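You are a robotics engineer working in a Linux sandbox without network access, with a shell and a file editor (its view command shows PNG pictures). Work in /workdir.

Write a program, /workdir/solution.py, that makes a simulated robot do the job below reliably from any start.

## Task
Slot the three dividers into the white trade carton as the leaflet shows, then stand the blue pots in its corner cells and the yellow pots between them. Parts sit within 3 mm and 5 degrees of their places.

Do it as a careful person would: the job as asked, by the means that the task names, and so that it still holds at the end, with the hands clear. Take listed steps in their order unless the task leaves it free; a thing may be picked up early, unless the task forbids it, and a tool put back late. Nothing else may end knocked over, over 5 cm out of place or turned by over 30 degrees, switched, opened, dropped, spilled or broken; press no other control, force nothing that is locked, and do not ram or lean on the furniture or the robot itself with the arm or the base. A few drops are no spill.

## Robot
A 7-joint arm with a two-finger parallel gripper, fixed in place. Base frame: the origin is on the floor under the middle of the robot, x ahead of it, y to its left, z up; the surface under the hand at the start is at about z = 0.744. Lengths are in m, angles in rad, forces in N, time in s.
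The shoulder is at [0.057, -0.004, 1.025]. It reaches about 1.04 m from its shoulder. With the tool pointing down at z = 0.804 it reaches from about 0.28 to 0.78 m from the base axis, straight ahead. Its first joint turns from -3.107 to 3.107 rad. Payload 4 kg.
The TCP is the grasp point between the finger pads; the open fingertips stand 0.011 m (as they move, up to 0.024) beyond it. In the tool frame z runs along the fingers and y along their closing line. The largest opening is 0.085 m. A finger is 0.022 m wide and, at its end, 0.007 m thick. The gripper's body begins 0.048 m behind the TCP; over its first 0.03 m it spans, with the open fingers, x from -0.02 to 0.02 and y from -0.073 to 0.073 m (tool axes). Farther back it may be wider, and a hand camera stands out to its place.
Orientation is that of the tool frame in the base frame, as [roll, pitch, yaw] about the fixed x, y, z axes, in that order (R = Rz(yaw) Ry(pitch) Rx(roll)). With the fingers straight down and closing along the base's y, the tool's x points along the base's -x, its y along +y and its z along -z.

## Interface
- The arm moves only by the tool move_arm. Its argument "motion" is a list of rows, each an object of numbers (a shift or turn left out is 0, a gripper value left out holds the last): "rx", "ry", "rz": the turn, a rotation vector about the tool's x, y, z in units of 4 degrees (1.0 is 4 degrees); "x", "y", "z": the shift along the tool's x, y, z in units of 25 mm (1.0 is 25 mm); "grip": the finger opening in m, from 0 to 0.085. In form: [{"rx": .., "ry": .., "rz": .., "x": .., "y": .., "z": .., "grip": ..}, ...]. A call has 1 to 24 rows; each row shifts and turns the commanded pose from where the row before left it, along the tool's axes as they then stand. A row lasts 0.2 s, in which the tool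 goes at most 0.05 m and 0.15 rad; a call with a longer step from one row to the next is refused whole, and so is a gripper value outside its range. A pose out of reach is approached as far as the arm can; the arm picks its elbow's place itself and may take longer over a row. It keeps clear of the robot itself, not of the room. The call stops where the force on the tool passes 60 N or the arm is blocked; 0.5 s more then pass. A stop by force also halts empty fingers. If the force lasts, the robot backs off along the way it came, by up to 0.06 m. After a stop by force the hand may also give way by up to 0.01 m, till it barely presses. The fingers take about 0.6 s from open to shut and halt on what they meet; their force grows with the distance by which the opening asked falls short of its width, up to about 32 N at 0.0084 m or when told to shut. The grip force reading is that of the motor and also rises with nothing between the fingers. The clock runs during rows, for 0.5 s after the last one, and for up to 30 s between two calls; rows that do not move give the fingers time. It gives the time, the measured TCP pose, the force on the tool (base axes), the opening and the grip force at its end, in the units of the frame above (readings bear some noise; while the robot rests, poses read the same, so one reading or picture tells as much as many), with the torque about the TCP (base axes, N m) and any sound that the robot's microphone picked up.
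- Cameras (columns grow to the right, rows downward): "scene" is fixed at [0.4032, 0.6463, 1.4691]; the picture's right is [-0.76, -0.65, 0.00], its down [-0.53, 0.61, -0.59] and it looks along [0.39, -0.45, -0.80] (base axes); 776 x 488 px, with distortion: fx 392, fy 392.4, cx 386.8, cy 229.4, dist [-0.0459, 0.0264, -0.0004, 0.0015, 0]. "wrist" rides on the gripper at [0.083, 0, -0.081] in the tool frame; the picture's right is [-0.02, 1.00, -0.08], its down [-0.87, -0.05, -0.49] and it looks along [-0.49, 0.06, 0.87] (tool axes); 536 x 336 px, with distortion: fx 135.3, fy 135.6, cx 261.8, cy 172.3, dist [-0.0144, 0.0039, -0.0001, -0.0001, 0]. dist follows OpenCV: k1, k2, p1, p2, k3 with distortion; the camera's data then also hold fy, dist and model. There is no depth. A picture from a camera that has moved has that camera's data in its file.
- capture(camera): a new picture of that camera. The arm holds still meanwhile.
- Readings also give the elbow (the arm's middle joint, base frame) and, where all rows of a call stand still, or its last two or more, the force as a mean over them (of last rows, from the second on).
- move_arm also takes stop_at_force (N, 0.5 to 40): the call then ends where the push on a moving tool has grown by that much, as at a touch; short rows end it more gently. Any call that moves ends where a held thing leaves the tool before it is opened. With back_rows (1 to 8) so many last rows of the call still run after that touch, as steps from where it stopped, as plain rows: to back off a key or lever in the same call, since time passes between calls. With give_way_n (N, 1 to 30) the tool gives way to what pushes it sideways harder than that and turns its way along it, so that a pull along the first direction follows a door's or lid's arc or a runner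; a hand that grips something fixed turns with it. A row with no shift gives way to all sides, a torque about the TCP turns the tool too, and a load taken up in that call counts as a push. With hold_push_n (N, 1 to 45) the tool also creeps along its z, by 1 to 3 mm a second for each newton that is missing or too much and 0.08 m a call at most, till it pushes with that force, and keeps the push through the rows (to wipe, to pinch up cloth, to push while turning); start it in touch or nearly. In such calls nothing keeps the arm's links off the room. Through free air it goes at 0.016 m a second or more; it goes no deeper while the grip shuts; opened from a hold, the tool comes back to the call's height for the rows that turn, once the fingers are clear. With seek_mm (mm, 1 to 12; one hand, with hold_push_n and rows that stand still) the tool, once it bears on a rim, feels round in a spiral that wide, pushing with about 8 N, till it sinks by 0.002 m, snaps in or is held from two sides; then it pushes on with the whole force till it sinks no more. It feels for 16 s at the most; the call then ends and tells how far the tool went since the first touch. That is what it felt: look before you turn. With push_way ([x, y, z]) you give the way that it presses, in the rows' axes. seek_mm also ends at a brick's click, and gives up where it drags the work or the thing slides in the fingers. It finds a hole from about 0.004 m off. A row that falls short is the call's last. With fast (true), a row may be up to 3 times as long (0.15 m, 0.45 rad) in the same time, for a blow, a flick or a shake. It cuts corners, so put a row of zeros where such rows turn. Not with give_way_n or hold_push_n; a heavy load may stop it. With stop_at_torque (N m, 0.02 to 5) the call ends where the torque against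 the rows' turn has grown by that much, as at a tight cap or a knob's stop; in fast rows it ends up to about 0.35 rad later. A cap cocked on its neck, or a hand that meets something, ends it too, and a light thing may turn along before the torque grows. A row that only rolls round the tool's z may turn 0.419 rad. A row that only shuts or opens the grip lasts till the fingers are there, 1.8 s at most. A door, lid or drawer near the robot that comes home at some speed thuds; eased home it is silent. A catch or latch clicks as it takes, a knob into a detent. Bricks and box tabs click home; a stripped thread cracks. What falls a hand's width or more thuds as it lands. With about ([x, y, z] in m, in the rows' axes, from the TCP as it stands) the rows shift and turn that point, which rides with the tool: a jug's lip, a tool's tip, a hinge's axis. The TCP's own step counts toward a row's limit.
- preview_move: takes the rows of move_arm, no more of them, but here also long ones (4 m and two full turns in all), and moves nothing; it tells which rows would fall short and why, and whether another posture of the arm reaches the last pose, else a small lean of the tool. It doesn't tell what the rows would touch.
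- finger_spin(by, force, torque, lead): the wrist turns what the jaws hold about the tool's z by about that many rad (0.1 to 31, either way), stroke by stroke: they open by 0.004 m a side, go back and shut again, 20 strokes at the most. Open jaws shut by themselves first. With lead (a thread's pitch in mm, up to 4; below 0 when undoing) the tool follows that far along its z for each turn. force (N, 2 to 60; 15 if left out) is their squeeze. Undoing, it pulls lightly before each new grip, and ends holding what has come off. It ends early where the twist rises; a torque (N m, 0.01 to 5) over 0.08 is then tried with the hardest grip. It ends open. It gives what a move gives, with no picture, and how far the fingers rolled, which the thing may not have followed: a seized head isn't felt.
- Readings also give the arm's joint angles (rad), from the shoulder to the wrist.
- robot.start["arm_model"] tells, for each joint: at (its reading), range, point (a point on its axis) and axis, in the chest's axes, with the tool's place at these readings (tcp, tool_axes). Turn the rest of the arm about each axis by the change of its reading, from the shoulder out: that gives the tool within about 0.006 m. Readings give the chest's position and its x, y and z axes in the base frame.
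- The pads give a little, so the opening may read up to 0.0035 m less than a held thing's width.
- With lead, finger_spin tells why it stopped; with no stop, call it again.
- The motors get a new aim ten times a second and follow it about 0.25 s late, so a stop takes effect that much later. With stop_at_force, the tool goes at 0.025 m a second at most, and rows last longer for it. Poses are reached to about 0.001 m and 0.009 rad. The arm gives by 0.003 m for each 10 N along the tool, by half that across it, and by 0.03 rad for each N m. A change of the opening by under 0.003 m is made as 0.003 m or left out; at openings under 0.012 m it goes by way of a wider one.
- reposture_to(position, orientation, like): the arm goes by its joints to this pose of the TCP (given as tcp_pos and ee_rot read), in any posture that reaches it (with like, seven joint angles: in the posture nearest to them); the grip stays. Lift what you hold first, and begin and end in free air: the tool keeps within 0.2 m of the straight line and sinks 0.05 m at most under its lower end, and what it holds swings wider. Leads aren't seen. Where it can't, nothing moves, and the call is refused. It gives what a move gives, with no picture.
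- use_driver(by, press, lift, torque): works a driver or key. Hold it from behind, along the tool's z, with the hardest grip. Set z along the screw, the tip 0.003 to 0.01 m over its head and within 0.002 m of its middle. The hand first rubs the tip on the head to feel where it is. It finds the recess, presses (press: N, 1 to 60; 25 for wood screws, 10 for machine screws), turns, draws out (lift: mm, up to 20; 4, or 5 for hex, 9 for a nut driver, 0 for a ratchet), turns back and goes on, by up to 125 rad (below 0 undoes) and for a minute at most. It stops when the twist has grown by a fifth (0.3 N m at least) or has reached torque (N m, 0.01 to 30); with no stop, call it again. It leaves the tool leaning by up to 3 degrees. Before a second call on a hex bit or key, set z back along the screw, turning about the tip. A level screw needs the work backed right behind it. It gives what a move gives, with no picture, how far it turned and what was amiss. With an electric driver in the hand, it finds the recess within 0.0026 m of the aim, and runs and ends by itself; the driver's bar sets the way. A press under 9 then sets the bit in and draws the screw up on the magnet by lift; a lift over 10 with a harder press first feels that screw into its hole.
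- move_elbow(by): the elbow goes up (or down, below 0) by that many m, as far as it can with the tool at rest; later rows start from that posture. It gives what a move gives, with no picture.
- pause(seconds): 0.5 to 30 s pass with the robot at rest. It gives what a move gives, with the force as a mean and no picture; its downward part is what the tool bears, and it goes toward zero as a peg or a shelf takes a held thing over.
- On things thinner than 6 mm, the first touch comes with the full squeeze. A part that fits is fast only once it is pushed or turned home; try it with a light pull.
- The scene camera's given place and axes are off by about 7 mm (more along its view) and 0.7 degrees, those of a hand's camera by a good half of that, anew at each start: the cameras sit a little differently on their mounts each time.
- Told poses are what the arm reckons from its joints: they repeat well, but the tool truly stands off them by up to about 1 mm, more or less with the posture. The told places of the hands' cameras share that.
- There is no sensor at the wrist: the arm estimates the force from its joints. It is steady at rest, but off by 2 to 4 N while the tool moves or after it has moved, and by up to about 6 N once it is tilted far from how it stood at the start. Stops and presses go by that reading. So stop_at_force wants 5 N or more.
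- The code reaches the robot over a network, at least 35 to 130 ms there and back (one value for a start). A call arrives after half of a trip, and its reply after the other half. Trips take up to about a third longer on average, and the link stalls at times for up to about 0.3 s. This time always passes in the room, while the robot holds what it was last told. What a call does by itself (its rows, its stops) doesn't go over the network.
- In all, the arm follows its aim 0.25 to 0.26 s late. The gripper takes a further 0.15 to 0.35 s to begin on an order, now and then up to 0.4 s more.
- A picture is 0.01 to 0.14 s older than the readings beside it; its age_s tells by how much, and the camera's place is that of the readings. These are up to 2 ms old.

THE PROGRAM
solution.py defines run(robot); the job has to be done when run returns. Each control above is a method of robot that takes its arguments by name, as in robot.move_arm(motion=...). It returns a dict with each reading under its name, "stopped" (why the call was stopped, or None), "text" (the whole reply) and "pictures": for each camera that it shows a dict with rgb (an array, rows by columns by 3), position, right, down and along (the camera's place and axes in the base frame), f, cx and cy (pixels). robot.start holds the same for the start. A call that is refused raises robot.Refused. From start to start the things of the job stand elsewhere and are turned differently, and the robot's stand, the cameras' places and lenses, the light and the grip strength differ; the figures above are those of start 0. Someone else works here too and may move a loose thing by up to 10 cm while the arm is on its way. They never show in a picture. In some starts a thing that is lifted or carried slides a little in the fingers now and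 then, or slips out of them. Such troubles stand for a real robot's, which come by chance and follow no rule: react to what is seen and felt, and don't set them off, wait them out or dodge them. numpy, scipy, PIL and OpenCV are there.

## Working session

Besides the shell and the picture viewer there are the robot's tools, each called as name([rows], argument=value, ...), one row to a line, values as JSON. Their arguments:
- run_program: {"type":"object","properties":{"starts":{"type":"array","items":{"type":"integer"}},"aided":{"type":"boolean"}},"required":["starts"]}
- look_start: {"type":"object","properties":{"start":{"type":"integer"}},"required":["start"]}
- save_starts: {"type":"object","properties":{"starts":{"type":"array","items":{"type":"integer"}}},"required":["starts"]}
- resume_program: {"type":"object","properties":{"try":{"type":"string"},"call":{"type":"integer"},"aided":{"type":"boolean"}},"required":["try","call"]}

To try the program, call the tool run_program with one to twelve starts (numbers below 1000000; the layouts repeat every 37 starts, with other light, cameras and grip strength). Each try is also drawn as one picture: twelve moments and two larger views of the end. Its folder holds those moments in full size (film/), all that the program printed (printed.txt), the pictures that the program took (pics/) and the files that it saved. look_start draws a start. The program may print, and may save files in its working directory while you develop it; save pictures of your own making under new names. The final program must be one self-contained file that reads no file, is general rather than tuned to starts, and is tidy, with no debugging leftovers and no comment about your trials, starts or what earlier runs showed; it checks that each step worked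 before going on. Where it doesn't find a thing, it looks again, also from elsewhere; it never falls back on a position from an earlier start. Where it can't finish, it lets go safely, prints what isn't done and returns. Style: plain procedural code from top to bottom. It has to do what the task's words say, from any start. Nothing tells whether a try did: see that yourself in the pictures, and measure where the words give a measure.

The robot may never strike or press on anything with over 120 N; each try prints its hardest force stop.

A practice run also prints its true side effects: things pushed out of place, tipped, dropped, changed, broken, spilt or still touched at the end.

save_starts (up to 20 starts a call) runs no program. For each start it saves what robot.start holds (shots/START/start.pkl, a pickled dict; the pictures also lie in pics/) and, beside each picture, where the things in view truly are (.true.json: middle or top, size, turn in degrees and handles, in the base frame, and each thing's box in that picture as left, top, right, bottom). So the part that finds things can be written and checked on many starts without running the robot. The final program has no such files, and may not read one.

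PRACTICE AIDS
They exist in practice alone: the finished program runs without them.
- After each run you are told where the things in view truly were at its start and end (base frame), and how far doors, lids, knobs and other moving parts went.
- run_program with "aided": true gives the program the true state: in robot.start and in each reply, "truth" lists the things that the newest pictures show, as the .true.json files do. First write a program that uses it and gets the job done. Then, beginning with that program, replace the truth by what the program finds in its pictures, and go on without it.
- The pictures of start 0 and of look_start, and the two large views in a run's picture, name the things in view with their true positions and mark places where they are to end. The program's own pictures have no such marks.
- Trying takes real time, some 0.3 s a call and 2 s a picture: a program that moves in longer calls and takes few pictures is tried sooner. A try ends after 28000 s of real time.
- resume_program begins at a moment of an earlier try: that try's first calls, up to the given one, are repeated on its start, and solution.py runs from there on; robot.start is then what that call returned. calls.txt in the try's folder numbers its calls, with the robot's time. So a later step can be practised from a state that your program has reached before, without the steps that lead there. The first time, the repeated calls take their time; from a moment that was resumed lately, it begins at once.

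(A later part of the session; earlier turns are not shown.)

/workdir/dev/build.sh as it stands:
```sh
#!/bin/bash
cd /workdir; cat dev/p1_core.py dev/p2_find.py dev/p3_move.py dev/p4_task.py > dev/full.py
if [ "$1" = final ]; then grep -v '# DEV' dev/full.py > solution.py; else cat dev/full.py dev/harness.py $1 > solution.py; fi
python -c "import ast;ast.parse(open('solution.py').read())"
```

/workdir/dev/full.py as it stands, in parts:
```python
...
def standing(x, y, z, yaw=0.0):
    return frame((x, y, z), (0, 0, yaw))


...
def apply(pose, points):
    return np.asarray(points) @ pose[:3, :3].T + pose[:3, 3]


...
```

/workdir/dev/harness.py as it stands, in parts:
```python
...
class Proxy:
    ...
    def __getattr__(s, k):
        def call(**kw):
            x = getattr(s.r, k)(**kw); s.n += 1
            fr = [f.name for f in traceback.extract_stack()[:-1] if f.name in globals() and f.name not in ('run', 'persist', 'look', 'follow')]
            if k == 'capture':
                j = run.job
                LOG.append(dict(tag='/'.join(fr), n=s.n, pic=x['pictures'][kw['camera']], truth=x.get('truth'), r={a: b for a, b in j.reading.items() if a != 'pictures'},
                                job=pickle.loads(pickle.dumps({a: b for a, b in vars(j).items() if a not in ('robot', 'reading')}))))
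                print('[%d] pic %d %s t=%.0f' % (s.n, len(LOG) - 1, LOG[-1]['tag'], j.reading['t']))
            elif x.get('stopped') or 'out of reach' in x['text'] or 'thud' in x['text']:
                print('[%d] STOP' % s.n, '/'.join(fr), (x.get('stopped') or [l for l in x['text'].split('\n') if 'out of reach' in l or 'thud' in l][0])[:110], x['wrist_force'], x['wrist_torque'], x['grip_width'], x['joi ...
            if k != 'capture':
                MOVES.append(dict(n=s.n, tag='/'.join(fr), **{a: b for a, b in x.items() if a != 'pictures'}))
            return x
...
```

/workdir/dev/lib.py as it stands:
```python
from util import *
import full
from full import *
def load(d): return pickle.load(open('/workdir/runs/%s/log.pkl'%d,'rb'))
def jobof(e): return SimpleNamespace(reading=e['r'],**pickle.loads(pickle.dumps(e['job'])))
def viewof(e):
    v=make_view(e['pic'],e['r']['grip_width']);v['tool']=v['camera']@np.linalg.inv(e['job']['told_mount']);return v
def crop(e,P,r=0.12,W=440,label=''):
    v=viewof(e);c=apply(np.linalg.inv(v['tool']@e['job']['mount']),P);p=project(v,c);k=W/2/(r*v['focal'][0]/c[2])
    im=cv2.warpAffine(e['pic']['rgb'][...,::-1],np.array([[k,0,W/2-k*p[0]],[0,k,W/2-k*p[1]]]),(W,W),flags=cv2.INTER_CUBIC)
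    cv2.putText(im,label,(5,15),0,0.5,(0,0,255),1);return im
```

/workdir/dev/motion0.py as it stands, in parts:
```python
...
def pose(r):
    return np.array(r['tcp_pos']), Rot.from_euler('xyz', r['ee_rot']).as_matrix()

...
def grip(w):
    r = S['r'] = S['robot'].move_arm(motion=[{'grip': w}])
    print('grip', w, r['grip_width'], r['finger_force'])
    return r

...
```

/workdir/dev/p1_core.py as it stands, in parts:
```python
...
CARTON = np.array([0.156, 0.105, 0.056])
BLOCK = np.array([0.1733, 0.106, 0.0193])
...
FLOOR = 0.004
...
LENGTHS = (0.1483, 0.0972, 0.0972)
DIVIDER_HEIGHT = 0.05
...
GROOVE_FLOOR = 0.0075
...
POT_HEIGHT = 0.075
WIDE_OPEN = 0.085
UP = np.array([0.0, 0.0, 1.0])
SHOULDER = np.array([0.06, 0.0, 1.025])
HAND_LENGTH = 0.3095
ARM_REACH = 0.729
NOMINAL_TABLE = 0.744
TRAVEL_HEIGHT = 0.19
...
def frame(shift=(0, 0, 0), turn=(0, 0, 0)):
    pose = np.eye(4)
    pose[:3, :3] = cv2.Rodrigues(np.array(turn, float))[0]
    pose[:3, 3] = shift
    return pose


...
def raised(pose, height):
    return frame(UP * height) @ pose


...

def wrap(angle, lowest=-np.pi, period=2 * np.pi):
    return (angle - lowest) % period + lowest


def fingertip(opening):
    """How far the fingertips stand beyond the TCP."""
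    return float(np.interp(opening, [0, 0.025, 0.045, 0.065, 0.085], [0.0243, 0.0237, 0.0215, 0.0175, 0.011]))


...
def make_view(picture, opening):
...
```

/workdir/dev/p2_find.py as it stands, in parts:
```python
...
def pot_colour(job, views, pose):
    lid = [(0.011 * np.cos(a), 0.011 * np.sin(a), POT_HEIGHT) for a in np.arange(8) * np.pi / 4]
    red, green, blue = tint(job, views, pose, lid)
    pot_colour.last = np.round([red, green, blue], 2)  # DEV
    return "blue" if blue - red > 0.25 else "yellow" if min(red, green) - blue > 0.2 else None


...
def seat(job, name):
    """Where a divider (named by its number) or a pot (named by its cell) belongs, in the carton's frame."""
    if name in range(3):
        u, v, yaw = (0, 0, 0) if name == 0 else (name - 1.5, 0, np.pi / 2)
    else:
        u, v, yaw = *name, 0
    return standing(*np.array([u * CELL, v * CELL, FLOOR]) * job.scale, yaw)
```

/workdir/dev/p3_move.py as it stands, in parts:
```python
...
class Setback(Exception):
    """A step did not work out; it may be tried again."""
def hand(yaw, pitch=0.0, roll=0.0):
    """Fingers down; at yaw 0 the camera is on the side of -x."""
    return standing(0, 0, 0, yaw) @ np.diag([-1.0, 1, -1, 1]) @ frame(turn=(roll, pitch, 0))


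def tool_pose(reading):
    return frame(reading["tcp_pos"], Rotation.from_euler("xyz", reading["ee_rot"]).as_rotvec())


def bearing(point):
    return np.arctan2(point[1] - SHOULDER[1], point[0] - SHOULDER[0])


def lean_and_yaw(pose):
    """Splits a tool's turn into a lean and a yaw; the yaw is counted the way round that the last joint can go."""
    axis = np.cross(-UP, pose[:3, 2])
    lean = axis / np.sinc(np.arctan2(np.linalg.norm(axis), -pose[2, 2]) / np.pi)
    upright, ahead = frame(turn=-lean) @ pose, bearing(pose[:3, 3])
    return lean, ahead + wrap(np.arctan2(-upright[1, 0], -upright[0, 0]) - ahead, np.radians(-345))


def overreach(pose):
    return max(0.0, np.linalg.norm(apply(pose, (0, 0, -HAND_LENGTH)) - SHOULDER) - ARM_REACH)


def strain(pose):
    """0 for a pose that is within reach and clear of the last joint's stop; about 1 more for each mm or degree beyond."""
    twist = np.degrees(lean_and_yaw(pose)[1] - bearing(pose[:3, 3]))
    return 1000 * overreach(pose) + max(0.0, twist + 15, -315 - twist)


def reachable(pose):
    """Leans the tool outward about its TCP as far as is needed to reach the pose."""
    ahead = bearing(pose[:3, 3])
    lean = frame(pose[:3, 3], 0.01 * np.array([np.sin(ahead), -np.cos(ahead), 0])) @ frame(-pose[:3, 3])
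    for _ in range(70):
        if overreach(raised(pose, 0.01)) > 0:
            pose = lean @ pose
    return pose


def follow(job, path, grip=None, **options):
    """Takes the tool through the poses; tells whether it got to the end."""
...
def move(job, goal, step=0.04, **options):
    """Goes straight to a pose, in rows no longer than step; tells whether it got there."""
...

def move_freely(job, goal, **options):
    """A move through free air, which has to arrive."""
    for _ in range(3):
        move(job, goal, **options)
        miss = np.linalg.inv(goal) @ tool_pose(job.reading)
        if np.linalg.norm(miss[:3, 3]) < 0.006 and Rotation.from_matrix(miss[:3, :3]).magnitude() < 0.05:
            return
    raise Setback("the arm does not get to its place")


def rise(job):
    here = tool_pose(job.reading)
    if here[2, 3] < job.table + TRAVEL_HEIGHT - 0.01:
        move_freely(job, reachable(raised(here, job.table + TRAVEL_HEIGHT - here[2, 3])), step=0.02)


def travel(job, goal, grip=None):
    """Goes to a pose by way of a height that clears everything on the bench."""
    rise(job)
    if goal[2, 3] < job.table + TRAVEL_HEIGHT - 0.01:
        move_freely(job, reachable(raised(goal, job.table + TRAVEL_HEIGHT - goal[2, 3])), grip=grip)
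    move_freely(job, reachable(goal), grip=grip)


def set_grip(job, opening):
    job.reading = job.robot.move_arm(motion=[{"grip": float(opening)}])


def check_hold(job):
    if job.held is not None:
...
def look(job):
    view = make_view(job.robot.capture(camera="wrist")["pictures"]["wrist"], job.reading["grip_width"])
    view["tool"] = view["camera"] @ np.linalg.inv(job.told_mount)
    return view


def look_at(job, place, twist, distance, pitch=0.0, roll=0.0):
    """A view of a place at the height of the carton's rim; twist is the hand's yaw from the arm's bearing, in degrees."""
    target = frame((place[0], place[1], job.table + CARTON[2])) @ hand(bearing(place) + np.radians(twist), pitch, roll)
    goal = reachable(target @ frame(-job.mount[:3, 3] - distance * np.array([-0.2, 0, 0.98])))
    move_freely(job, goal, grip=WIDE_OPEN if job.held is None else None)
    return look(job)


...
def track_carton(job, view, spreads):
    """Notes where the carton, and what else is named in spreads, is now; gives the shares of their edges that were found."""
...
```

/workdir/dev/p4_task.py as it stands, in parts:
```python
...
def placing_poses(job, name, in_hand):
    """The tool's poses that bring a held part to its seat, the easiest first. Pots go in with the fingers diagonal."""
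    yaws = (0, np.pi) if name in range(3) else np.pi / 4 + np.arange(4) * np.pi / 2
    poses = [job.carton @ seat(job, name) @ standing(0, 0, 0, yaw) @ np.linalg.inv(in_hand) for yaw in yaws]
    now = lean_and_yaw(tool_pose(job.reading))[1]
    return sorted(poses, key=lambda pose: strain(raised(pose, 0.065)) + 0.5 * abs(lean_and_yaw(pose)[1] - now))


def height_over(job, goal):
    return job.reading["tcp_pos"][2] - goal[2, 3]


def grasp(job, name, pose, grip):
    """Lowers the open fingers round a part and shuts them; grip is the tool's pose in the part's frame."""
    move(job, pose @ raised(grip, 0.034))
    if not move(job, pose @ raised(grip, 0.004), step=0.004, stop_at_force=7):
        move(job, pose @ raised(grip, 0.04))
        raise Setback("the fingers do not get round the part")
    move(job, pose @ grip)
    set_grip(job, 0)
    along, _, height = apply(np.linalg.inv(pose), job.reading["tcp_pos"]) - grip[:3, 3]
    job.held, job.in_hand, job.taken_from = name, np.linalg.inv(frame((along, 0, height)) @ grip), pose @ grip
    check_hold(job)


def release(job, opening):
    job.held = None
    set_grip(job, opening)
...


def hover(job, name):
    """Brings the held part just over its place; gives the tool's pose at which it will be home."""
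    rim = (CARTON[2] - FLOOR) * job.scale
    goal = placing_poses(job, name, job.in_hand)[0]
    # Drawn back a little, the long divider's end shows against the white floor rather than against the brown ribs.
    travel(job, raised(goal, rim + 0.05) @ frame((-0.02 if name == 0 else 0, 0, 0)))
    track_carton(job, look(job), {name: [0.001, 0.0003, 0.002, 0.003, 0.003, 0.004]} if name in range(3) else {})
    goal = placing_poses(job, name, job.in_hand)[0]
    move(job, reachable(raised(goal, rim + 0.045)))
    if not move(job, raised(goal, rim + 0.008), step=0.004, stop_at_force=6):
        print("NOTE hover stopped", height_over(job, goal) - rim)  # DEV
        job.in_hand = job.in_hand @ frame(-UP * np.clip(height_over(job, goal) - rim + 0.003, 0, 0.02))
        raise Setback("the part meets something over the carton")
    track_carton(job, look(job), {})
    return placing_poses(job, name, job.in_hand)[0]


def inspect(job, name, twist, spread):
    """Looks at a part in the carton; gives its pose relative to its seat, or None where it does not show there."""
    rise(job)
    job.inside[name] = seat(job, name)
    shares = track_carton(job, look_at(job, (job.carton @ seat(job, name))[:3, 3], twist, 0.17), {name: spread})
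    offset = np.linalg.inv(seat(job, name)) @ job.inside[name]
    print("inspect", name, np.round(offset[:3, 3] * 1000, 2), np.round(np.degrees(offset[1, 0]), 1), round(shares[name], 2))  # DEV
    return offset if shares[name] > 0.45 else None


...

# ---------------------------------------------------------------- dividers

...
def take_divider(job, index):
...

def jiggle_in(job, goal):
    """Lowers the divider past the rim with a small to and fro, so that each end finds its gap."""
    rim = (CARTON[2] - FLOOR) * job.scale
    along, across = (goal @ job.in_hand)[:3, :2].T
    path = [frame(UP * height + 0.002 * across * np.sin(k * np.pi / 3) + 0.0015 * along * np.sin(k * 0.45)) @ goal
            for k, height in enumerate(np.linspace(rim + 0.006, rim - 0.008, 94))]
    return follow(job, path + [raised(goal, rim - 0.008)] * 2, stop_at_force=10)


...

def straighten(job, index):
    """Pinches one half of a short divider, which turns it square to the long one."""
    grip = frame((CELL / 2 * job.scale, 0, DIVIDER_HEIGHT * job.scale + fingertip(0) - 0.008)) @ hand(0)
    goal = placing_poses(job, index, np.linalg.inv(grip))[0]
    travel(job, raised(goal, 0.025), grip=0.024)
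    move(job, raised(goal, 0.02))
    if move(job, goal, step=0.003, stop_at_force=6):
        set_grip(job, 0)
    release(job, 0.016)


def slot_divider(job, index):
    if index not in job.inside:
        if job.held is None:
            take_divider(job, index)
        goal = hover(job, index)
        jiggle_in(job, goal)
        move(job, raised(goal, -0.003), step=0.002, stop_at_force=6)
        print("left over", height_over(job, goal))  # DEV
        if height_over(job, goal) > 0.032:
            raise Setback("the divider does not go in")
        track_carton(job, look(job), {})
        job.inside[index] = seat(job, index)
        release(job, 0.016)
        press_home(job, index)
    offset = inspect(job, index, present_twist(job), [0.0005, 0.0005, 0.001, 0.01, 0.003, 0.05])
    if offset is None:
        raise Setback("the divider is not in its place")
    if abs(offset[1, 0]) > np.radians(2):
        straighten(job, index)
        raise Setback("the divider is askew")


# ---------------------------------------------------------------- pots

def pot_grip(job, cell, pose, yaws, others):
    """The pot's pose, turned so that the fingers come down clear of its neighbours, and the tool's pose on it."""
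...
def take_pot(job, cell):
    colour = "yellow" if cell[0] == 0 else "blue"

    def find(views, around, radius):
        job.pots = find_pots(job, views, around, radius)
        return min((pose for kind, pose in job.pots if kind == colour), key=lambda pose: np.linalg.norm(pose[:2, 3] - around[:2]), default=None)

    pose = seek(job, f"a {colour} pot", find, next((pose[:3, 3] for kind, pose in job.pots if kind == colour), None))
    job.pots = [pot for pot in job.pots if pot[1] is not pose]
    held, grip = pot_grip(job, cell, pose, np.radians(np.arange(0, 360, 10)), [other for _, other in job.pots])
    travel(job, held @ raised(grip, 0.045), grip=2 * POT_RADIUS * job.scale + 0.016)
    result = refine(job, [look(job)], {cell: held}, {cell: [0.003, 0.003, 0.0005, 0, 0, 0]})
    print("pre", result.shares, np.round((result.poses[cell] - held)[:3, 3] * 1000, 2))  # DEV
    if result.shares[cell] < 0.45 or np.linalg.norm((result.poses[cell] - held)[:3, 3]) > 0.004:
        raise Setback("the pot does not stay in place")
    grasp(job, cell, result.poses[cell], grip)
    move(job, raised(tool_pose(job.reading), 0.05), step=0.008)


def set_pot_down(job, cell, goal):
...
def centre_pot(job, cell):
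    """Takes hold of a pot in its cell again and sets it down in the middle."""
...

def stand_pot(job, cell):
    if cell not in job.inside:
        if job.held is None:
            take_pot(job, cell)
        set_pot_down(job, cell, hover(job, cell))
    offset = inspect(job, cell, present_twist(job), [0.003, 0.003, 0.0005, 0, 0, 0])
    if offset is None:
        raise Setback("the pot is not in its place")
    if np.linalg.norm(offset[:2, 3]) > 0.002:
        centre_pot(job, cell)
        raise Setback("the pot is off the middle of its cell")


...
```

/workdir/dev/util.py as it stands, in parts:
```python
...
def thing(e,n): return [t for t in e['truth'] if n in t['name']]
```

```bash
cd /workdir; cat > dev/t13.py <<'E'
from lib import *
M=pickle.load(open('runs/%s/moves.pkl'%sys.argv[1],'rb'))
for m in M:
    if int(sys.argv[2])<=m['n']<=int(sys.argv[3]):
        c=thing(m,'carton')[0];t=min([t for t in m['truth'] if t['name'].endswith('divider')],key=lambda t:np.linalg.norm(np.subtract(t['centre'],m['tcp_pos'])))
        C=np.linalg.inv(standing(*c['centre'],np.radians(c['yaw'])))
        print(m['n'],m['tag'][-14:],c['centre'],c['yaw'],'div',apply(C,t['centre'])*1000,t['yaw'],t['tilt'],'tcp',apply(C,m['tcp_pos'])*1000,m['wrist_force'],m['finger_force'])
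E
python dev/t13.py 010_start7 134 140
```

```text
134 der/hover/move [0.643, 0.005, 0.768] 8.0 div [24.32  0.62 58.  ] 99.0 0 tcp [24.31 -0.89 82.9 ] [1.1, 0.4, 1.5] 17.6
136 ider/jiggle_in [0.643, 0.005, 0.768] 8.0 div [22.62  2.88 53.  ] 98.0 0 tcp [23.22  1.38 78.4 ] [0.1, -1.0, 0.7] 17.5
137 ider/jiggle_in [0.643, 0.004, 0.768] 8.0 div [23.47  1.75 51.  ] 98.0 0 tcp [23.74  0.1  75.7 ] [1.9, 1.9, 3.0] 17.9
138 ider/jiggle_in [0.643, 0.004, 0.768] 8.0 div [24.46  1.61 47.  ] 98.0 4 tcp [24.18 -0.37 71.5 ] [2.1, 1.1, 5.6] 17.6
139 ider/jiggle_in [0.643, 0.006, 0.77] 8.0 div [24.32  0.62 41.  ] 98.0 9 tcp [24.77 -1.26 65.4 ] [1.2, -0.6, 5.6] 17.7
140 t_divider/move [0.644, 0.006, 0.768] 8.0 div [24.04 -1.36 37.  ] 98.0 17 tcp [24.22 -3.71 61.3 ] [0.2, 0.9, 1.6] 18.1
```

```bash
cd /workdir; python - <<'E'
s=open('dev/p3_move.py').read()
a=s.index("def move_freely");b=s.index("def set_grip")
s=s[:a]+'''def move_freely(job, goal, **options):
    """A move through free air, which has to arrive."""
    for _ in range(3):
        move(job, goal, **options)
        miss = np.linalg.inv(goal) @ tool_pose(job.reading)
        if np.linalg.norm(miss[:3, 3]) < 0.006 and angle_of(miss) < 0.05:
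            return
        if job.reading["stopped"] and "left the tool" not in job.reading["stopped"]:
            break
    raise Setback("the arm does not get to its place")


def rise(job):
    here = tool_pose(job.reading)
    if here[2, 3] < job.table + TRAVEL_HEIGHT - 0.01:
        move_freely(job, reachable(raised(here, job.table + TRAVEL_HEIGHT - here[2, 3])), step=0.02)


def travel(job, goal, grip=None):
    """Goes to a pose; unless it lies right above or below, by way of a height that clears everything on the bench."""
    here = tool_pose(job.reading)
    if np.linalg.norm((goal - here)[:2, 3]) > 0.015 or angle_of(np.linalg.inv(here) @ goal) > 0.3:
        rise(job)
        if goal[2, 3] < job.table + TRAVEL_HEIGHT - 0.01:
            move_freely(job, reachable(raised(goal, job.table + TRAVEL_HEIGHT - goal[2, 3])), grip=grip)
    move_freely(job, reachable(goal), grip=grip)


'''+s[b:]
open('dev/p3_move.py','w').write(s)
s=open('dev/p1_core.py').read()
s=s.replace("def wrap(","def angle_of(pose):\n    return Rotation.from_matrix(pose[:3, :3]).magnitude()\n\n\ndef wrap(",1)
open('dev/p1_core.py','w').write(s)

s=open('dev/p4_task.py').read()
s=s.replace("[0.001, 0.0003, 0.002, 0.003, 0.003, 0.004]","[0.0007, 0.0003, 0.0025, 0.003, 0.003, 0.004]")
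s=s.replace("np.linalg.inv(frame((along, 0, height)) @ grip), pose @ grip","np.linalg.inv(frame((along, 0, height)) @ grip), pose")
a=s.index("def inspect");b=s.index("# ---------------------------------------------------------------- dividers")
s=s[:a]+'''def overview(job):
    """A view from right above the carton."""
    rise(job)
    here = tool_pose(job.reading)
    twist = np.degrees(lean_and_yaw(here)[1] - bearing(here[:3, 3]))
    return look_at(job, job.carton[:3, 3], np.clip(twist, -300, -30), 0.19)


def inspect(job, view, name, spread):
    """The pose of a part in the carton relative to its seat, or None where it does not show there."""
    job.inside[name] = seat(job, name)
    share = track_carton(job, view, {name: spread})[name]
    offset = np.linalg.inv(seat(job, name)) @ job.inside[name]
    print("inspect", name, np.round(offset[:3, 3] * 1000, 2), np.round(np.degrees(offset[1, 0]), 1), round(share, 2))  # DEV
    return offset if share > 0.4 else None


def put_back(job):
    """Sets what is held down where it was taken from."""
    goal = job.taken_from @ np.linalg.inv(job.in_hand)
    travel(job, raised(goal, 0.09))
    move(job, goal, step=0.004, stop_at_force=6)
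    release(job, job.reading["grip_width"] + 0.014)


'''+s[b:]
a=s.index("def jiggle_in");b=s.index("def straighten")
s=s[:a]+'''def thread_in(job, index, goal):
    """Works a divider into the carton and tells how far short of home it ends.

    One corner goes in first and nudges its wall, which leaves all the play for the other corner.
    The long divider also sways a little, so that each end finds the gap between its ribs.
    """
    rim, length = (CARTON[2] - FLOOR) * job.scale, LENGTHS[index] * job.scale

    def posed(end, along, height, far_end_lift, sway=0.0):
        corner = np.array([end * length / 2, 0, 0])
        tilted = frame(corner + (end * along, sway, height), (0, end * far_end_lift / length, 0)) @ frame(-corner)
        return goal @ job.in_hand @ tilted @ np.linalg.inv(job.in_hand)

    end = min((1, -1), key=lambda end: wrist_distance(posed(end, 0, rim, 0.016)))
    inset, sway, rows = (0.002, 0.002, 54) if index == 0 else (0.004, 0.0, 12)
    move(job, posed(end, -inset, rim + 0.008, 0.016))
    stages = np.vstack([np.linspace((-inset, rim + 0.005, 0.016), (-inset, rim - 0.007, 0.016), rows),
                        np.linspace((-inset, rim - 0.007, 0.016), (0.002, rim - 0.007, 0.015), 6),
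                        np.linspace((0.002, rim - 0.007, 0.014), (0.003, rim - 0.008, 0.0), rows)])
    path = [posed(end, *stage, sway * np.sin((k + 1) * np.pi / 3)) for k, stage in enumerate(stages)]
    if follow(job, path, stop_at_force=10):
        move(job, posed(end, 0.0025, -0.003, 0), step=0.002, stop_at_force=6)
    return height_over(job, goal)


def level(job):
    """Squares a divider that has turned or slid in the fingers by standing it on the block, beside its groove."""
    goal = job.taken_from @ frame((0, 0.008, (BLOCK[2] - GROOVE_FLOOR) * job.scale)) @ np.linalg.inv(job.in_hand)
    travel(job, raised(goal, 0.045))
    move(job, raised(goal, -0.008), step=0.002, stop_at_force=14)
    sag = height_over(job, goal) + 0.0003 * job.reading["wrist_force"][2]
    print("NOTE level", sag, job.reading["wrist_force"])  # DEV
    job.in_hand = job.in_hand @ frame(-UP * sag)
    move(job, raised(goal, 0.045), step=0.008)


def press_home(job, index):
    """Presses on a divider's middle with the shut fingertips; tells whether they feel it at the right height."""
    touch = frame(UP * (DIVIDER_HEIGHT * job.scale + fingertip(0))) @ hand(0)
    goal = placing_poses(job, index, np.linalg.inv(touch))[0]
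    travel(job, raised(goal, 0.04))
    set_grip(job, 0)
    for force in (6, 12, 20):
        move(job, raised(goal, -0.005), step=0.003, stop_at_force=force)
        proud = height_over(job, goal)
        print("proud", proud)  # DEV
        move(job, raised(goal, proud + 0.01))
        if proud < 0.002:
            break
    return -0.0035 < proud < 0.0025


'''+s[b:]
a=s.index("def slot_divider");b=s.index("# ---------------------------------------------------------------- pots")
s=s[:a]+'''def slot_divider(job, index):
    if index not in job.inside:
        if job.held is None:
            take_divider(job, index)
        short_by = thread_in(job, index, hover(job, index))
        print("left over", short_by)  # DEV
        # The fingertips meet the long divider before a short one is home, so that one is let go early.
        if short_by > (0.025 if index == 0 else 0.032):
            level(job)
            raise Setback("the divider does not go in")
        track_carton(job, look(job), {})
        job.inside[index] = seat(job, index)
        release(job, 0.016)
    home = press_home(job, index)
    offset = inspect(job, overview(job), index, [0.0005, 0.0005, 0.001, 0.01, 0.003, 0.05])
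    if not home:
        if offset is None:
            del job.inside[index]
        raise Setback("the divider is not home")
    if index > 0 and (offset is None or abs(offset[1, 0]) > np.radians(2.5)):
        straighten(job, index)
        raise Setback("the divider stands askew")


'''+s[b:]
s=s.replace('''    colour = "yellow" if cell[0] == 0 else "blue"\n''','''    colour = POT_COLOURS[cell]\n''')
a=s.index("def stand_pot")
s=s[:a]+'''def check_pots(job, cells):
    view = overview(job)
    for cell in cells:
        offset = inspect(job, view, cell, [0.003, 0.003, 0.0005, 0, 0, 0])
        if pot_colour(job, [view], job.carton @ seat(job, cell)) != POT_COLOURS[cell] and offset is None:
            del job.inside[cell]
        if offset is None:
            raise Setback("a pot is not in its cell")
        if np.linalg.norm(offset[:2, 3]) > 0.002:
            centre_pot(job, cell)
            raise Setback("a pot is off the middle of its cell")


def fill_cells(job, cells):
    for cell in cells:
        if cell not in job.inside:
            if job.held is None:
                take_pot(job, cell)
            set_pot_down(job, cell, hover(job, cell))
    check_pots(job, cells)


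# ---------------------------------------------------------------- the job

def attempt(job, step, *arguments):
    """Does a step, and again after each setback; gives None once it has worked, or else the last trouble."""
    trouble = None
    for _ in range(6):
        try:
            return step(job, *arguments)
        except (Setback, job.robot.Refused) as setback:
            print("SETBACK", arguments, setback)  # DEV
            trouble = str(setback)
    return trouble


def take_posture(job):
    """Starts from a posture in which the last joint has most of a full turn to one side."""
    job.reading = job.robot.reposture_to(position=[0.52, 0.12, 1.05], orientation=[np.pi, 0, np.pi],
                                         like=[-0.25, 0.55, -0.9, 1.35, 0.4, 1.4, 2.5])


def run(robot):
    mount = np.linalg.inv(tool_pose(robot.start)) @ make_view(robot.start["pictures"]["wrist"], WIDE_OPEN)["camera"]
    job = SimpleNamespace(robot=robot, reading=robot.start, told_mount=mount, mount=mount, scale=1.0, table=NOMINAL_TABLE,
                          gauged=False, carton=None, block=None, pots=[], inside={}, held=None, in_hand=None, taken_from=None)
    run.job = job  # DEV
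    steps = [("finding the carton", gauge, ())]
    steps += [(f"the {name} divider", slot_divider, (index,)) for index, name in enumerate(("long", "first short", "second short"))]
    steps += [(f"a {colour} pot", fill_cells, ([cell],)) for cell, colour in POT_COLOURS.items()]
    steps += [("the last check of the pots", fill_cells, (list(POT_COLOURS),))]
    attempt(job, take_posture)
    for done, (_, step, arguments) in enumerate(steps):
        trouble = attempt(job, step, *arguments)
        if trouble:
            print(f"Not done: {', '.join(title for title, _, _ in steps[done:])} ({trouble}).")
            break
    if job.held is not None:
        attempt(job, put_back)
    attempt(job, rise)
'''
open('dev/p4_task.py','w').write(s)
s=open('dev/p3_move.py').read()
s=s.replace('''def overreach(pose):
    return max(0.0, np.linalg.norm(apply(pose, (0, 0, -HAND_LENGTH)) - SHOULDER) - ARM_REACH)''','''def wrist_distance(pose):
    return np.linalg.norm(apply(pose, (0, 0, -HAND_LENGTH)) - SHOULDER)''').replace("1000 * overreach(pose)","1000 * max(0.0, wrist_distance(pose) - ARM_REACH)").replace("overreach(raised(pose, 0.01)) > 0","wrist_distance(raised(pose, 0.01)) > ARM_REACH")
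open('dev/p3_move.py','w').write(s)
s=open('dev/p1_core.py').read()
s=s.replace("WIDE_OPEN =",'POT_COLOURS = {(u, v): "blue" if u else "yellow" for u in (0, -1, 1) for v in (-0.5, 0.5)}\nWIDE_OPEN =',1)
open('dev/p1_core.py','w').write(s)
E
dev/build.sh
```

```text
(no output)
```

run_program(starts=[19,7,5,8,9,11,12,14,15,16], aided=true)

```text
start 19: the program ran to its end; ended at 547 s after 369 calls; force stops 0; side effects: none; picture: runs/011_start19/film.png
truly, at the start (base frame, m): white trade carton middle [0.614, 0.212, 0.768], turned -24.0 degrees; long divider middle [0.676, 0.439, 0.773], turned 119.0 degrees; short divider middle [0.642, 0.42, 0.773], turned 119.0 degrees; short divider middle [0.608, 0.401, 0.773], turned 119.0 degrees; blue tab pot middle [0.631, 0.021, 0.781], turned -116.0 degrees; blue tab pot middle [0.704, -0.037, 0.781], turned -42.0 degrees; blue tab pot middle [0.715, -0.12, 0.781], turned -4.0 degrees; blue tab pot middle [0.624, -0.06, 0.781], turned 63.0 degrees; yellow sleeve pot middle [0.697, 0.024, 0.781], turned -2.0 degrees; yellow sleeve pot middle [0.633, -0.138, 0.781], turned -133.0 degrees; green knob middle [0.556, -0.296, 0.759], turned 95.0 degrees; black comb middle [0.524, -0.41, 0.758], turned -175.0 degrees; comb board middle [0.564, -0.382, 0.748], turned -85.0 degrees; yellow clamp strip middle [0.607, -0.403, 0.761], turned -175.0 degrees; grid bar middle [0.691, -0.371, 0.763], turned -82.0 degrees; grid bar middle [0.735, -0.365, 0.763], turned -82.0 degrees
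truly, at the end (base frame, m): white trade carton middle [0.612, 0.208, 0.768], turned -24.0 degrees; long divider middle [0.613, 0.208, 0.769], turned 156.0 degrees; short divider middle [0.636, 0.198, 0.769], turned 67.0 degrees; short divider middle [0.59, 0.218, 0.769], turned 67.0 degrees; blue tab pot middle [0.649, 0.164, 0.781], turned -75.0 degrees; blue tab pot middle [0.575, 0.252, 0.781], turned -80.0 degrees; blue tab pot middle [0.554, 0.206, 0.781], turned -42.0 degrees; blue tab pot middle [0.669, 0.21, 0.781], turned 24.0 degrees; yellow sleeve pot middle [0.621, 0.232, 0.781], turned -32.0 degrees; yellow sleeve pot middle [0.602, 0.186, 0.781], turned -163.0 degrees; grey pot tray middle [0.669, -0.051, 0.747], turned -85.0 degrees; divider block middle [0.641, 0.42, 0.749], turned -60.0 degrees; trade pack leaflet middle [0.957, 0.112, 0.872], turned -85.0 degrees
truly, parts that move: bag sealer arm turns from 0 (shut) to 108 (open) degrees: 108 at the start, 108 to 108 on the way, 108 at the end

start 7: the program ran to its end; ended at 760 s after 450 calls; force stops 0; side effects: none; picture: runs/011_start7/film.png
truly, at the start (base frame, m): white trade carton middle [0.641, 0.005, 0.768], turned 7.0 degrees; long divider middle [0.67, 0.218, 0.773], turned 68.0 degrees; short divider middle [0.635, 0.232, 0.773], turned 68.0 degrees; short divider middle [0.601, 0.245, 0.773], turned 68.0 degrees; blue tab pot middle [0.55, -0.155, 0.781], turned 72.0 degrees; blue tab pot middle [0.623, -0.251, 0.781], turned 118.0 degrees; blue tab pot middle [0.61, -0.314, 0.781], turned -109.0 degrees; blue tab pot middle [0.542, -0.233, 0.781], turned -96.0 degrees; yellow sleeve pot middle [0.642, -0.149, 0.781], turned 83.0 degrees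; yellow sleeve pot middle [0.537, -0.306, 0.781], turned -98.0 degrees; divider block middle [0.635, 0.232, 0.75], turned -112.0 degrees
truly, at the end (base frame, m): white trade carton middle [0.645, 0.012, 0.768], turned 9.0 degrees; long divider middle [0.644, 0.012, 0.769], turned 9.0 degrees; short divider middle [0.62, 0.008, 0.769], turned 99.0 degrees; short divider middle [0.668, 0.016, 0.769], turned 99.0 degrees; blue tab pot middle [0.592, 0.029, 0.781], turned 76.0 degrees; blue tab pot middle [0.69, 0.045, 0.781], turned 131.0 degrees; blue tab pot middle [0.697, -0.003, 0.781], turned -93.0 degrees; blue tab pot middle [0.6, -0.019, 0.781], turned -81.0 degrees; yellow sleeve pot middle [0.649, -0.011, 0.781], turned 88.0 degrees; yellow sleeve pot middle [0.641, 0.037, 0.781], turned -73.0 degrees; grey pot tray middle [0.588, -0.235, 0.748], turned -97.0 degrees; divider block middle [0.635, 0.221, 0.75], turned -114.0 degrees; trade pack leaflet middle [0.884, -0.171, 0.874], turned -99.0 degrees

start 5: the program ran to its end; ended at 380 s after 173 calls; force stops 0; side effects: none; picture: runs/011_start5/film.png
truly, at the start (base frame, m): white trade carton middle [0.629, 0.136, 0.767], turned -101.0 degrees; long divider middle [0.532, 0.27, 0.771], turned 97.0 degrees; short divider middle [0.492, 0.266, 0.771], turned 97.0 degrees; short divider middle [0.453, 0.261, 0.771], turned 97.0 degrees; blue tab pot middle [0.484, -0.056, 0.78], turned -93.0 degrees; blue tab pot middle [0.582, -0.112, 0.78], turned 64.0 degrees; blue tab pot middle [0.589, -0.187, 0.78], turned 74.0 degrees; blue tab pot middle [0.492, -0.138, 0.78], turned -105.0 degrees; yellow sleeve pot middle [0.552, -0.053, 0.78], turned 171.0 degrees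; yellow sleeve pot middle [0.535, -0.207, 0.78], turned -114.0 degrees; divider block middle [0.492, 0.266, 0.748], turned -83.0 degrees; grey pot tray middle [0.542, -0.127, 0.745], turned -78.0 degrees; trade pack leaflet middle [0.836, -0.024, 0.871], turned -84.0 degrees
truly, at the end (base frame, m): white trade carton middle [0.628, 0.12, 0.767], turned -102.0 degrees; long divider middle [0.531, 0.272, 0.777], turned 97.0 degrees; short divider middle [0.493, 0.264, 0.771], turned 97.0 degrees; short divider middle [0.454, 0.259, 0.771], turned 97.0 degrees; blue tab pot middle [0.484, -0.056, 0.78], turned -93.0 degrees; blue tab pot middle [0.582, -0.112, 0.78], turned 64.0 degrees; blue tab pot middle [0.589, -0.187, 0.78], turned 74.0 degrees; blue tab pot middle [0.492, -0.138, 0.78], turned -105.0 degrees; yellow sleeve pot middle [0.552, -0.053, 0.78], turned 171.0 degrees; yellow sleeve pot middle [0.535, -0.207, 0.78], turned -114.0 degrees; divider block middle [0.493, 0.264, 0.748], turned -83.0 degrees; new heater bar middle [0.608, 0.496, 0.76], turned -74.0 degrees; spares board middle [0.599, 0.527, 0.747], turned -74.0 degrees; new cover middle [0.59, 0.559, 0.756], turned -74.0 degrees; bag sealer leaflet middle [0.861, 0.443, 0.871], turned -97.0 degrees; trade pack leaflet middle [0.836, -0.024, 0.871], turned -84.0 degrees

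start 8: the program ran to its end; ended at 382 s after 174 calls; force stops 0; side effects: none; picture: runs/011_start8/film.png
truly, at the start (base frame, m): white trade carton middle [0.513, 0.284, 0.761], turned -94.0 degrees; long divider middle [0.472, 0.496, 0.766], turned 104.0 degrees; short divider middle [0.434, 0.487, 0.766], turned 104.0 degrees; short divider middle [0.397, 0.478, 0.766], turned 104.0 degrees; blue tab pot middle [0.482, 0.036, 0.775], turned 100.0 degrees; blue tab pot middle [0.568, 0.001, 0.775], turned -44.0 degrees; blue tab pot middle [0.608, -0.067, 0.775], turned 104.0 degrees; blue tab pot middle [0.491, -0.041, 0.775], turned -180.0 degrees; yellow sleeve pot middle [0.546, 0.062, 0.775], turned 72.0 degrees; yellow sleeve pot middle [0.506, -0.095, 0.775], turned -37.0 degrees; divider block middle [0.434, 0.487, 0.742], turned -76.0 degrees; new heater bar middle [0.379, 0.623, 0.753], turned -71.0 degrees
truly, at the end (base frame, m): white trade carton middle [0.512, 0.272, 0.761], turned -95.0 degrees; long divider middle [0.502, 0.508, 0.745], turned 103.0 degrees; short divider middle [0.437, 0.482, 0.766], turned 103.0 degrees; short divider middle [0.399, 0.473, 0.766], turned 103.0 degrees; blue tab pot middle [0.568, 0.001, 0.775], turned -44.0 degrees; blue tab pot middle [0.608, -0.067, 0.775], turned 104.0 degrees; yellow sleeve pot middle [0.546, 0.062, 0.775], turned 72.0 degrees; divider block middle [0.437, 0.482, 0.742], turned -77.0 degrees; new heater bar middle [0.379, 0.623, 0.753], turned -71.0 degrees; spares board middle [0.369, 0.651, 0.741], turned -71.0 degrees; new cover middle [0.359, 0.68, 0.75], turned -71.0 degrees; bag sealer leaflet middle [0.698, 0.63, 0.865], turned -76.0 degrees
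truly, parts that move: bag sealer arm turns from 0 (shut) to 108 (open) degrees: 108 at the start, 108 to 108 on the way, 108 at the end

start 9: the program ran to its end; ended at 538 s after 273 calls; force stops 0; side effects: none; picture: runs/011_start9/film.png
truly, at the start (base frame, m): white trade carton middle [0.608, -0.102, 0.776], turned -88.0 degrees; long divider middle [0.691, 0.173, 0.781], turned 97.0 degrees; short divider middle [0.654, 0.169, 0.781], turned 97.0 degrees; short divider middle [0.618, 0.164, 0.781], turned 97.0 degrees; blue tab pot middle [0.516, -0.25, 0.79], turned -70.0 degrees; blue tab pot middle [0.576, -0.339, 0.79], turned 131.0 degrees; blue tab pot middle [0.563, -0.407, 0.79], turned 115.0 degrees; blue tab pot middle [0.511, -0.316, 0.79], turned -32.0 degrees; yellow sleeve pot middle [0.585, -0.253, 0.79], turned -141.0 degrees; yellow sleeve pot middle [0.491, -0.376, 0.79], turned 68.0 degrees; grey pot tray middle [0.535, -0.32, 0.757], turned -105.0 degrees; green knob middle [0.349, -0.471, 0.769], turned 70.0 degrees; trade pack leaflet middle [0.845, -0.266, 0.882], turned -102.0 degrees
truly, at the end (base frame, m): white trade carton middle [0.549, -0.085, 0.776], turned -111.0 degrees; long divider middle [0.55, -0.084, 0.777], turned 69.0 degrees; short divider middle [0.513, -0.097, 0.814], turned -21.0 degrees; short divider middle [0.618, 0.165, 0.781], turned 97.0 degrees; blue tab pot middle [0.516, -0.25, 0.79], turned -70.0 degrees; blue tab pot middle [0.576, -0.339, 0.79], turned 131.0 degrees; blue tab pot middle [0.563, -0.407, 0.79], turned 115.0 degrees; blue tab pot middle [0.511, -0.316, 0.79], turned -32.0 degrees; yellow sleeve pot middle [0.585, -0.253, 0.79], turned -141.0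 degrees; yellow sleeve pot middle [0.491, -0.376, 0.79], turned 68.0 degrees; divider block middle [0.655, 0.169, 0.759], turned -83.0 degrees; new heater bar middle [0.7, 0.353, 0.77], turned -141.0 degrees; spares board middle [0.723, 0.372, 0.758], turned -141.0 degrees; new cover middle [0.746, 0.39, 0.767], turned -141.0 degrees; bag sealer leaflet middle [0.963, 0.177, 0.882], turned -104.0 degrees; teal bag sealer middle [0.799, 0.524, 0.804], turned -105.0 degrees
truly, parts that move: bag sealer arm turns from 0 (shut) to 108 (open) degrees: 108 at the start, 108 to 108 on the way, 108 at the end

start 11: the program ran to its end; ended at 656 s after 391 calls; force stops 0; side effects: none; picture: runs/011_start11/film.png
truly, at the start (base frame, m): white trade carton middle [0.55, 0.199, 0.762], turned -94.0 degrees; long divider middle [0.498, 0.447, 0.767], turned 107.0 degrees; short divider middle [0.46, 0.435, 0.767], turned 107.0 degrees; short divider middle [0.422, 0.424, 0.767], turned 107.0 degrees; blue tab pot middle [0.467, 0.016, 0.776], turned 75.0 degrees; blue tab pot middle [0.539, -0.04, 0.776], turned 150.0 degrees; blue tab pot middle [0.567, -0.11, 0.776], turned 102.0 degrees; blue tab pot middle [0.479, -0.059, 0.776], turned -95.0 degrees; yellow sleeve pot middle [0.53, 0.035, 0.776], turned -96.0 degrees; yellow sleeve pot middle [0.492, -0.117, 0.776], turned -29.0 degrees; divider block middle [0.46, 0.435, 0.743], turned -73.0 degrees; new heater bar middle [0.424, 0.613, 0.756], turned -103.0 degrees
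truly, at the end (base frame, m): white trade carton middle [0.548, 0.203, 0.762], turned -95.0 degrees; long divider middle [0.548, 0.203, 0.763], turned 85.0 degrees; short divider middle [0.546, 0.177, 0.763], turned 176.0 degrees; short divider middle [0.551, 0.23, 0.763], turned 176.0 degrees; blue tab pot middle [0.57, 0.149, 0.776], turned 46.0 degrees; blue tab pot middle [0.579, 0.253, 0.776], turned 130.0 degrees; blue tab pot middle [0.518, 0.152, 0.776], turned 92.0 degrees; blue tab pot middle [0.525, 0.257, 0.776], turned -115.0 degrees; yellow sleeve pot middle [0.575, 0.201, 0.776], turned -116.0 degrees; yellow sleeve pot middle [0.522, 0.205, 0.776], turned -49.0 degrees; grey pot tray middle [0.511, -0.044, 0.74], turned -73.0 degrees; trade pack leaflet middle [0.809, 0.132, 0.866], turned -84.0 degrees; divider block middle [0.461, 0.433, 0.743], turned -73.0 degrees
truly, parts that move: bag sealer arm turns from 0 (shut) to 108 (open) degrees: 108 at the start, 108 to 108 on the way, 108 at the end

start 12: the program ran to its end; ended at 522 s after 255 calls; force stops 0; side effects: none; picture: runs/011_start12/film.png
truly, at the start (base frame, m): white trade carton middle [0.63, 0.055, 0.766], turned -138.0 degrees; long divider middle [0.654, 0.288, 0.77], turned 80.0 degrees; short divider middle [0.616, 0.295, 0.77], turned 80.0 degrees; short divider middle [0.577, 0.302, 0.77], turned 80.0 degrees; blue tab pot middle [0.42, -0.071, 0.779], turned -158.0 degrees; blue tab pot middle [0.485, -0.161, 0.779], turned 53.0 degrees; blue tab pot middle [0.47, -0.242, 0.779], turned 128.0 degrees; blue tab pot middle [0.397, -0.141, 0.779], turned -62.0 degrees; yellow sleeve pot middle [0.49, -0.099, 0.779], turned 64.0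 degrees; yellow sleeve pot middle [0.39, -0.223, 0.779], turned -120.0 degrees; green knob middle [0.307, -0.357, 0.755], turned 77.0 degrees; grid bar middle [0.466, -0.484, 0.76], turned -71.0 degrees; grid bar middle [0.508, -0.47, 0.76], turned -71.0 degrees; grid bar middle [0.424, -0.498, 0.76], turned -71.0 degrees; grid bar middle [0.549, -0.456, 0.76], turned -71.0 degrees; bar rest middle [0.486, -0.477, 0.749], turned -71.0 degrees
truly, at the end (base frame, m): white trade carton middle [0.622, 0.043, 0.766], turned -139.0 degrees; long divider middle [0.622, 0.042, 0.767], turned 41.0 degrees; short divider middle [0.616, 0.295, 0.77], turned 80.0 degrees; short divider middle [0.577, 0.302, 0.77], turned 80.0 degrees; blue tab pot middle [0.42, -0.071, 0.779], turned -158.0 degrees; blue tab pot middle [0.485, -0.161, 0.779], turned 53.0 degrees; blue tab pot middle [0.47, -0.242, 0.779], turned 128.0 degrees; blue tab pot middle [0.397, -0.141, 0.779], turned -62.0 degrees; yellow sleeve pot middle [0.49, -0.099, 0.779], turned 64.0 degrees; yellow sleeve pot middle [0.39, -0.223, 0.779], turned -120.0 degrees; trade pack leaflet middle [0.811, -0.121, 0.87], turned -103.0 degrees; divider block middle [0.616, 0.295, 0.747], turned -100.0 degrees; grey pot tray middle [0.441, -0.157, 0.744], turned -103.0 degrees; bag sealer leaflet middle [0.929, 0.303, 0.87], turned -103.0 degrees; new heater bar middle [0.683, 0.431, 0.759], turned -103.0 degrees

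start 14: the program ran to its end; ended at 389 s after 246 calls; force stops 0; side effects: none; picture: runs/011_start14/film.png
truly, at the start (base frame, m): white trade carton middle [0.537, -0.024, 0.776], turned -101.0 degrees; long divider middle [0.675, 0.202, 0.781], turned 77.0 degrees; short divider middle [0.638, 0.21, 0.781], turned 77.0 degrees; short divider middle [0.601, 0.219, 0.781], turned 78.0 degrees; blue tab pot middle [0.475, -0.16, 0.79], turned 178.0 degrees; blue tab pot middle [0.517, -0.241, 0.79], turned -56.0 degrees; blue tab pot middle [0.504, -0.321, 0.79], turned -99.0 degrees; blue tab pot middle [0.458, -0.222, 0.79], turned 172.0 degrees; yellow sleeve pot middle [0.547, -0.174, 0.79], turned -19.0 degrees; yellow sleeve pot middle [0.425, -0.306, 0.79], turned 82.0 degrees; grey pot tray middle [0.488, -0.238, 0.755], turned -101.0 degrees; green knob middle [0.297, -0.451, 0.768], turned 79.0 degrees; trade pack leaflet middle [0.762, -0.17, 0.881], turned -101.0 degrees
truly, at the end (base frame, m): white trade carton middle [0.532, -0.024, 0.776], turned -101.0 degrees; long divider middle [0.533, -0.023, 0.777], turned 79.0 degrees; short divider middle [0.528, -0.048, 0.777], turned -11.0 degrees; short divider middle [0.538, 0.001, 0.777], turned -11.0 degrees; blue tab pot middle [0.475, -0.16, 0.79], turned 178.0 degrees; blue tab pot middle [0.517, -0.241, 0.79], turned -56.0 degrees; blue tab pot middle [0.504, -0.321, 0.79], turned -99.0 degrees; blue tab pot middle [0.458, -0.222, 0.79], turned 172.0 degrees; yellow sleeve pot middle [0.547, -0.174, 0.79], turned -19.0 degrees; yellow sleeve pot middle [0.425, -0.306, 0.79], turned 82.0 degrees; divider block middle [0.638, 0.21, 0.758], turned -103.0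 degrees; grey pot tray middle [0.488, -0.238, 0.755], turned -101.0 degrees; trade pack leaflet middle [0.762, -0.17, 0.881], turned -101.0 degrees
truly, parts that move: bag sealer arm turns from 0 (shut) to 108 (open) degrees: 108 at the start, 108 to 108 on the way, 108 at the end

start 15: the program ran to its end; ended at 388 s after 174 calls; force stops 0; side effects: none; picture: runs/011_start15/film.png
truly, at the start (base frame, m): white trade carton middle [0.629, 0.272, 0.762], turned -164.0 degrees; long divider middle [0.559, 0.45, 0.767], turned 91.0 degrees; short divider middle [0.52, 0.449, 0.767], turned 91.0 degrees; short divider middle [0.481, 0.448, 0.767], turned 91.0 degrees; blue tab pot middle [0.62, 0.065, 0.776], turned -178.0 degrees; blue tab pot middle [0.716, 0.006, 0.776], turned -86.0 degrees; blue tab pot middle [0.746, -0.064, 0.776], turned -47.0 degrees; blue tab pot middle [0.625, -0.012, 0.776], turned 27.0 degrees; yellow sleeve pot middle [0.686, 0.072, 0.776], turned -140.0 degrees; yellow sleeve pot middle [0.668, -0.086, 0.776], turned 89.0 degrees; divider block middle [0.52, 0.449, 0.743], turned -89.0 degrees
truly, at the end (base frame, m): white trade carton middle [0.623, 0.272, 0.762], turned -164.0 degrees; long divider middle [0.559, 0.449, 0.767], turned 91.0 degrees; short divider middle [0.52, 0.448, 0.767], turned 91.0 degrees; short divider middle [0.481, 0.447, 0.767], turned 91.0 degrees; blue tab pot middle [0.62, 0.065, 0.776], turned -178.0 degrees; blue tab pot middle [0.716, 0.006, 0.776], turned -86.0 degrees; blue tab pot middle [0.625, -0.012, 0.776], turned 27.0 degrees; yellow sleeve pot middle [0.686, 0.072, 0.776], turned -140.0 degrees; divider block middle [0.52, 0.448, 0.743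], turned -89.0 degrees; new heater bar middle [0.532, 0.599, 0.756], turned -79.0 degrees; spares board middle [0.526, 0.632, 0.743], turned -79.0 degrees; new cover middle [0.52, 0.665, 0.751], turned -79.0 degrees; bag sealer leaflet middle [0.809, 0.585, 0.866], turned -79.0 degrees; teal bag sealer middle [0.467, 0.811, 0.795], turned -67.0 degrees

start 16: the program ran to its end; ended at 552 s after 351 calls; force stops 0; side effects: none; picture: runs/011_start16/film.png
truly, at the start (base frame, m): white trade carton middle [0.542, 0.077, 0.773], turned -91.0 degrees; long divider middle [0.561, 0.266, 0.778], turned 65.0 degrees; short divider middle [0.528, 0.282, 0.778], turned 65.0 degrees; short divider middle [0.494, 0.298, 0.778], turned 65.0 degrees; blue tab pot middle [0.551, -0.083, 0.786], turned -159.0 degrees; blue tab pot middle [0.588, -0.175, 0.786], turned -50.0 degrees; blue tab pot middle [0.529, -0.242, 0.786], turned -146.0 degrees; blue tab pot middle [0.51, -0.151, 0.786], turned -133.0 degrees; yellow sleeve pot middle [0.603, -0.119, 0.786], turned 68.0 degrees; yellow sleeve pot middle [0.479, -0.207, 0.786], turned -127.0 degrees; grey pot tray middle [0.541, -0.16, 0.753], turned -120.0 degrees; trade pack leaflet middle [0.799, -0.078, 0.879], turned -100.0 degrees; divider block middle [0.528, 0.282, 0.755], turned -115.0 degrees
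truly, at the end (base frame, m): white trade carton middle [0.54, 0.075, 0.773], turned -91.0 degrees; long divider middle [0.54, 0.075, 0.774], turned 89.0 degrees; short divider middle [0.54, 0.05, 0.774], turned 0.0 degrees; short divider middle [0.54, 0.1, 0.774], turned -1.0 degrees; blue tab pot middle [0.514, 0.025, 0.786], turned -174.0 degrees; blue tab pot middle [0.565, 0.124, 0.786], turned -56.0 degrees; blue tab pot middle [0.517, 0.125, 0.786], turned -142.0 degrees; blue tab pot middle [0.565, 0.025, 0.786], turned -139.0 degrees; yellow sleeve pot middle [0.566, 0.075, 0.786], turned 103.0 degrees; yellow sleeve pot middle [0.515, 0.076, 0.786], turned -94.0 degrees; grey pot tray middle [0.541, -0.16, 0.753], turned -120.0 degrees; divider block middle [0.527, 0.28, 0.755], turned -115.0 degrees; trade pack leaflet middle [0.799, -0.078, 0.879], turned -100.0 degrees
```

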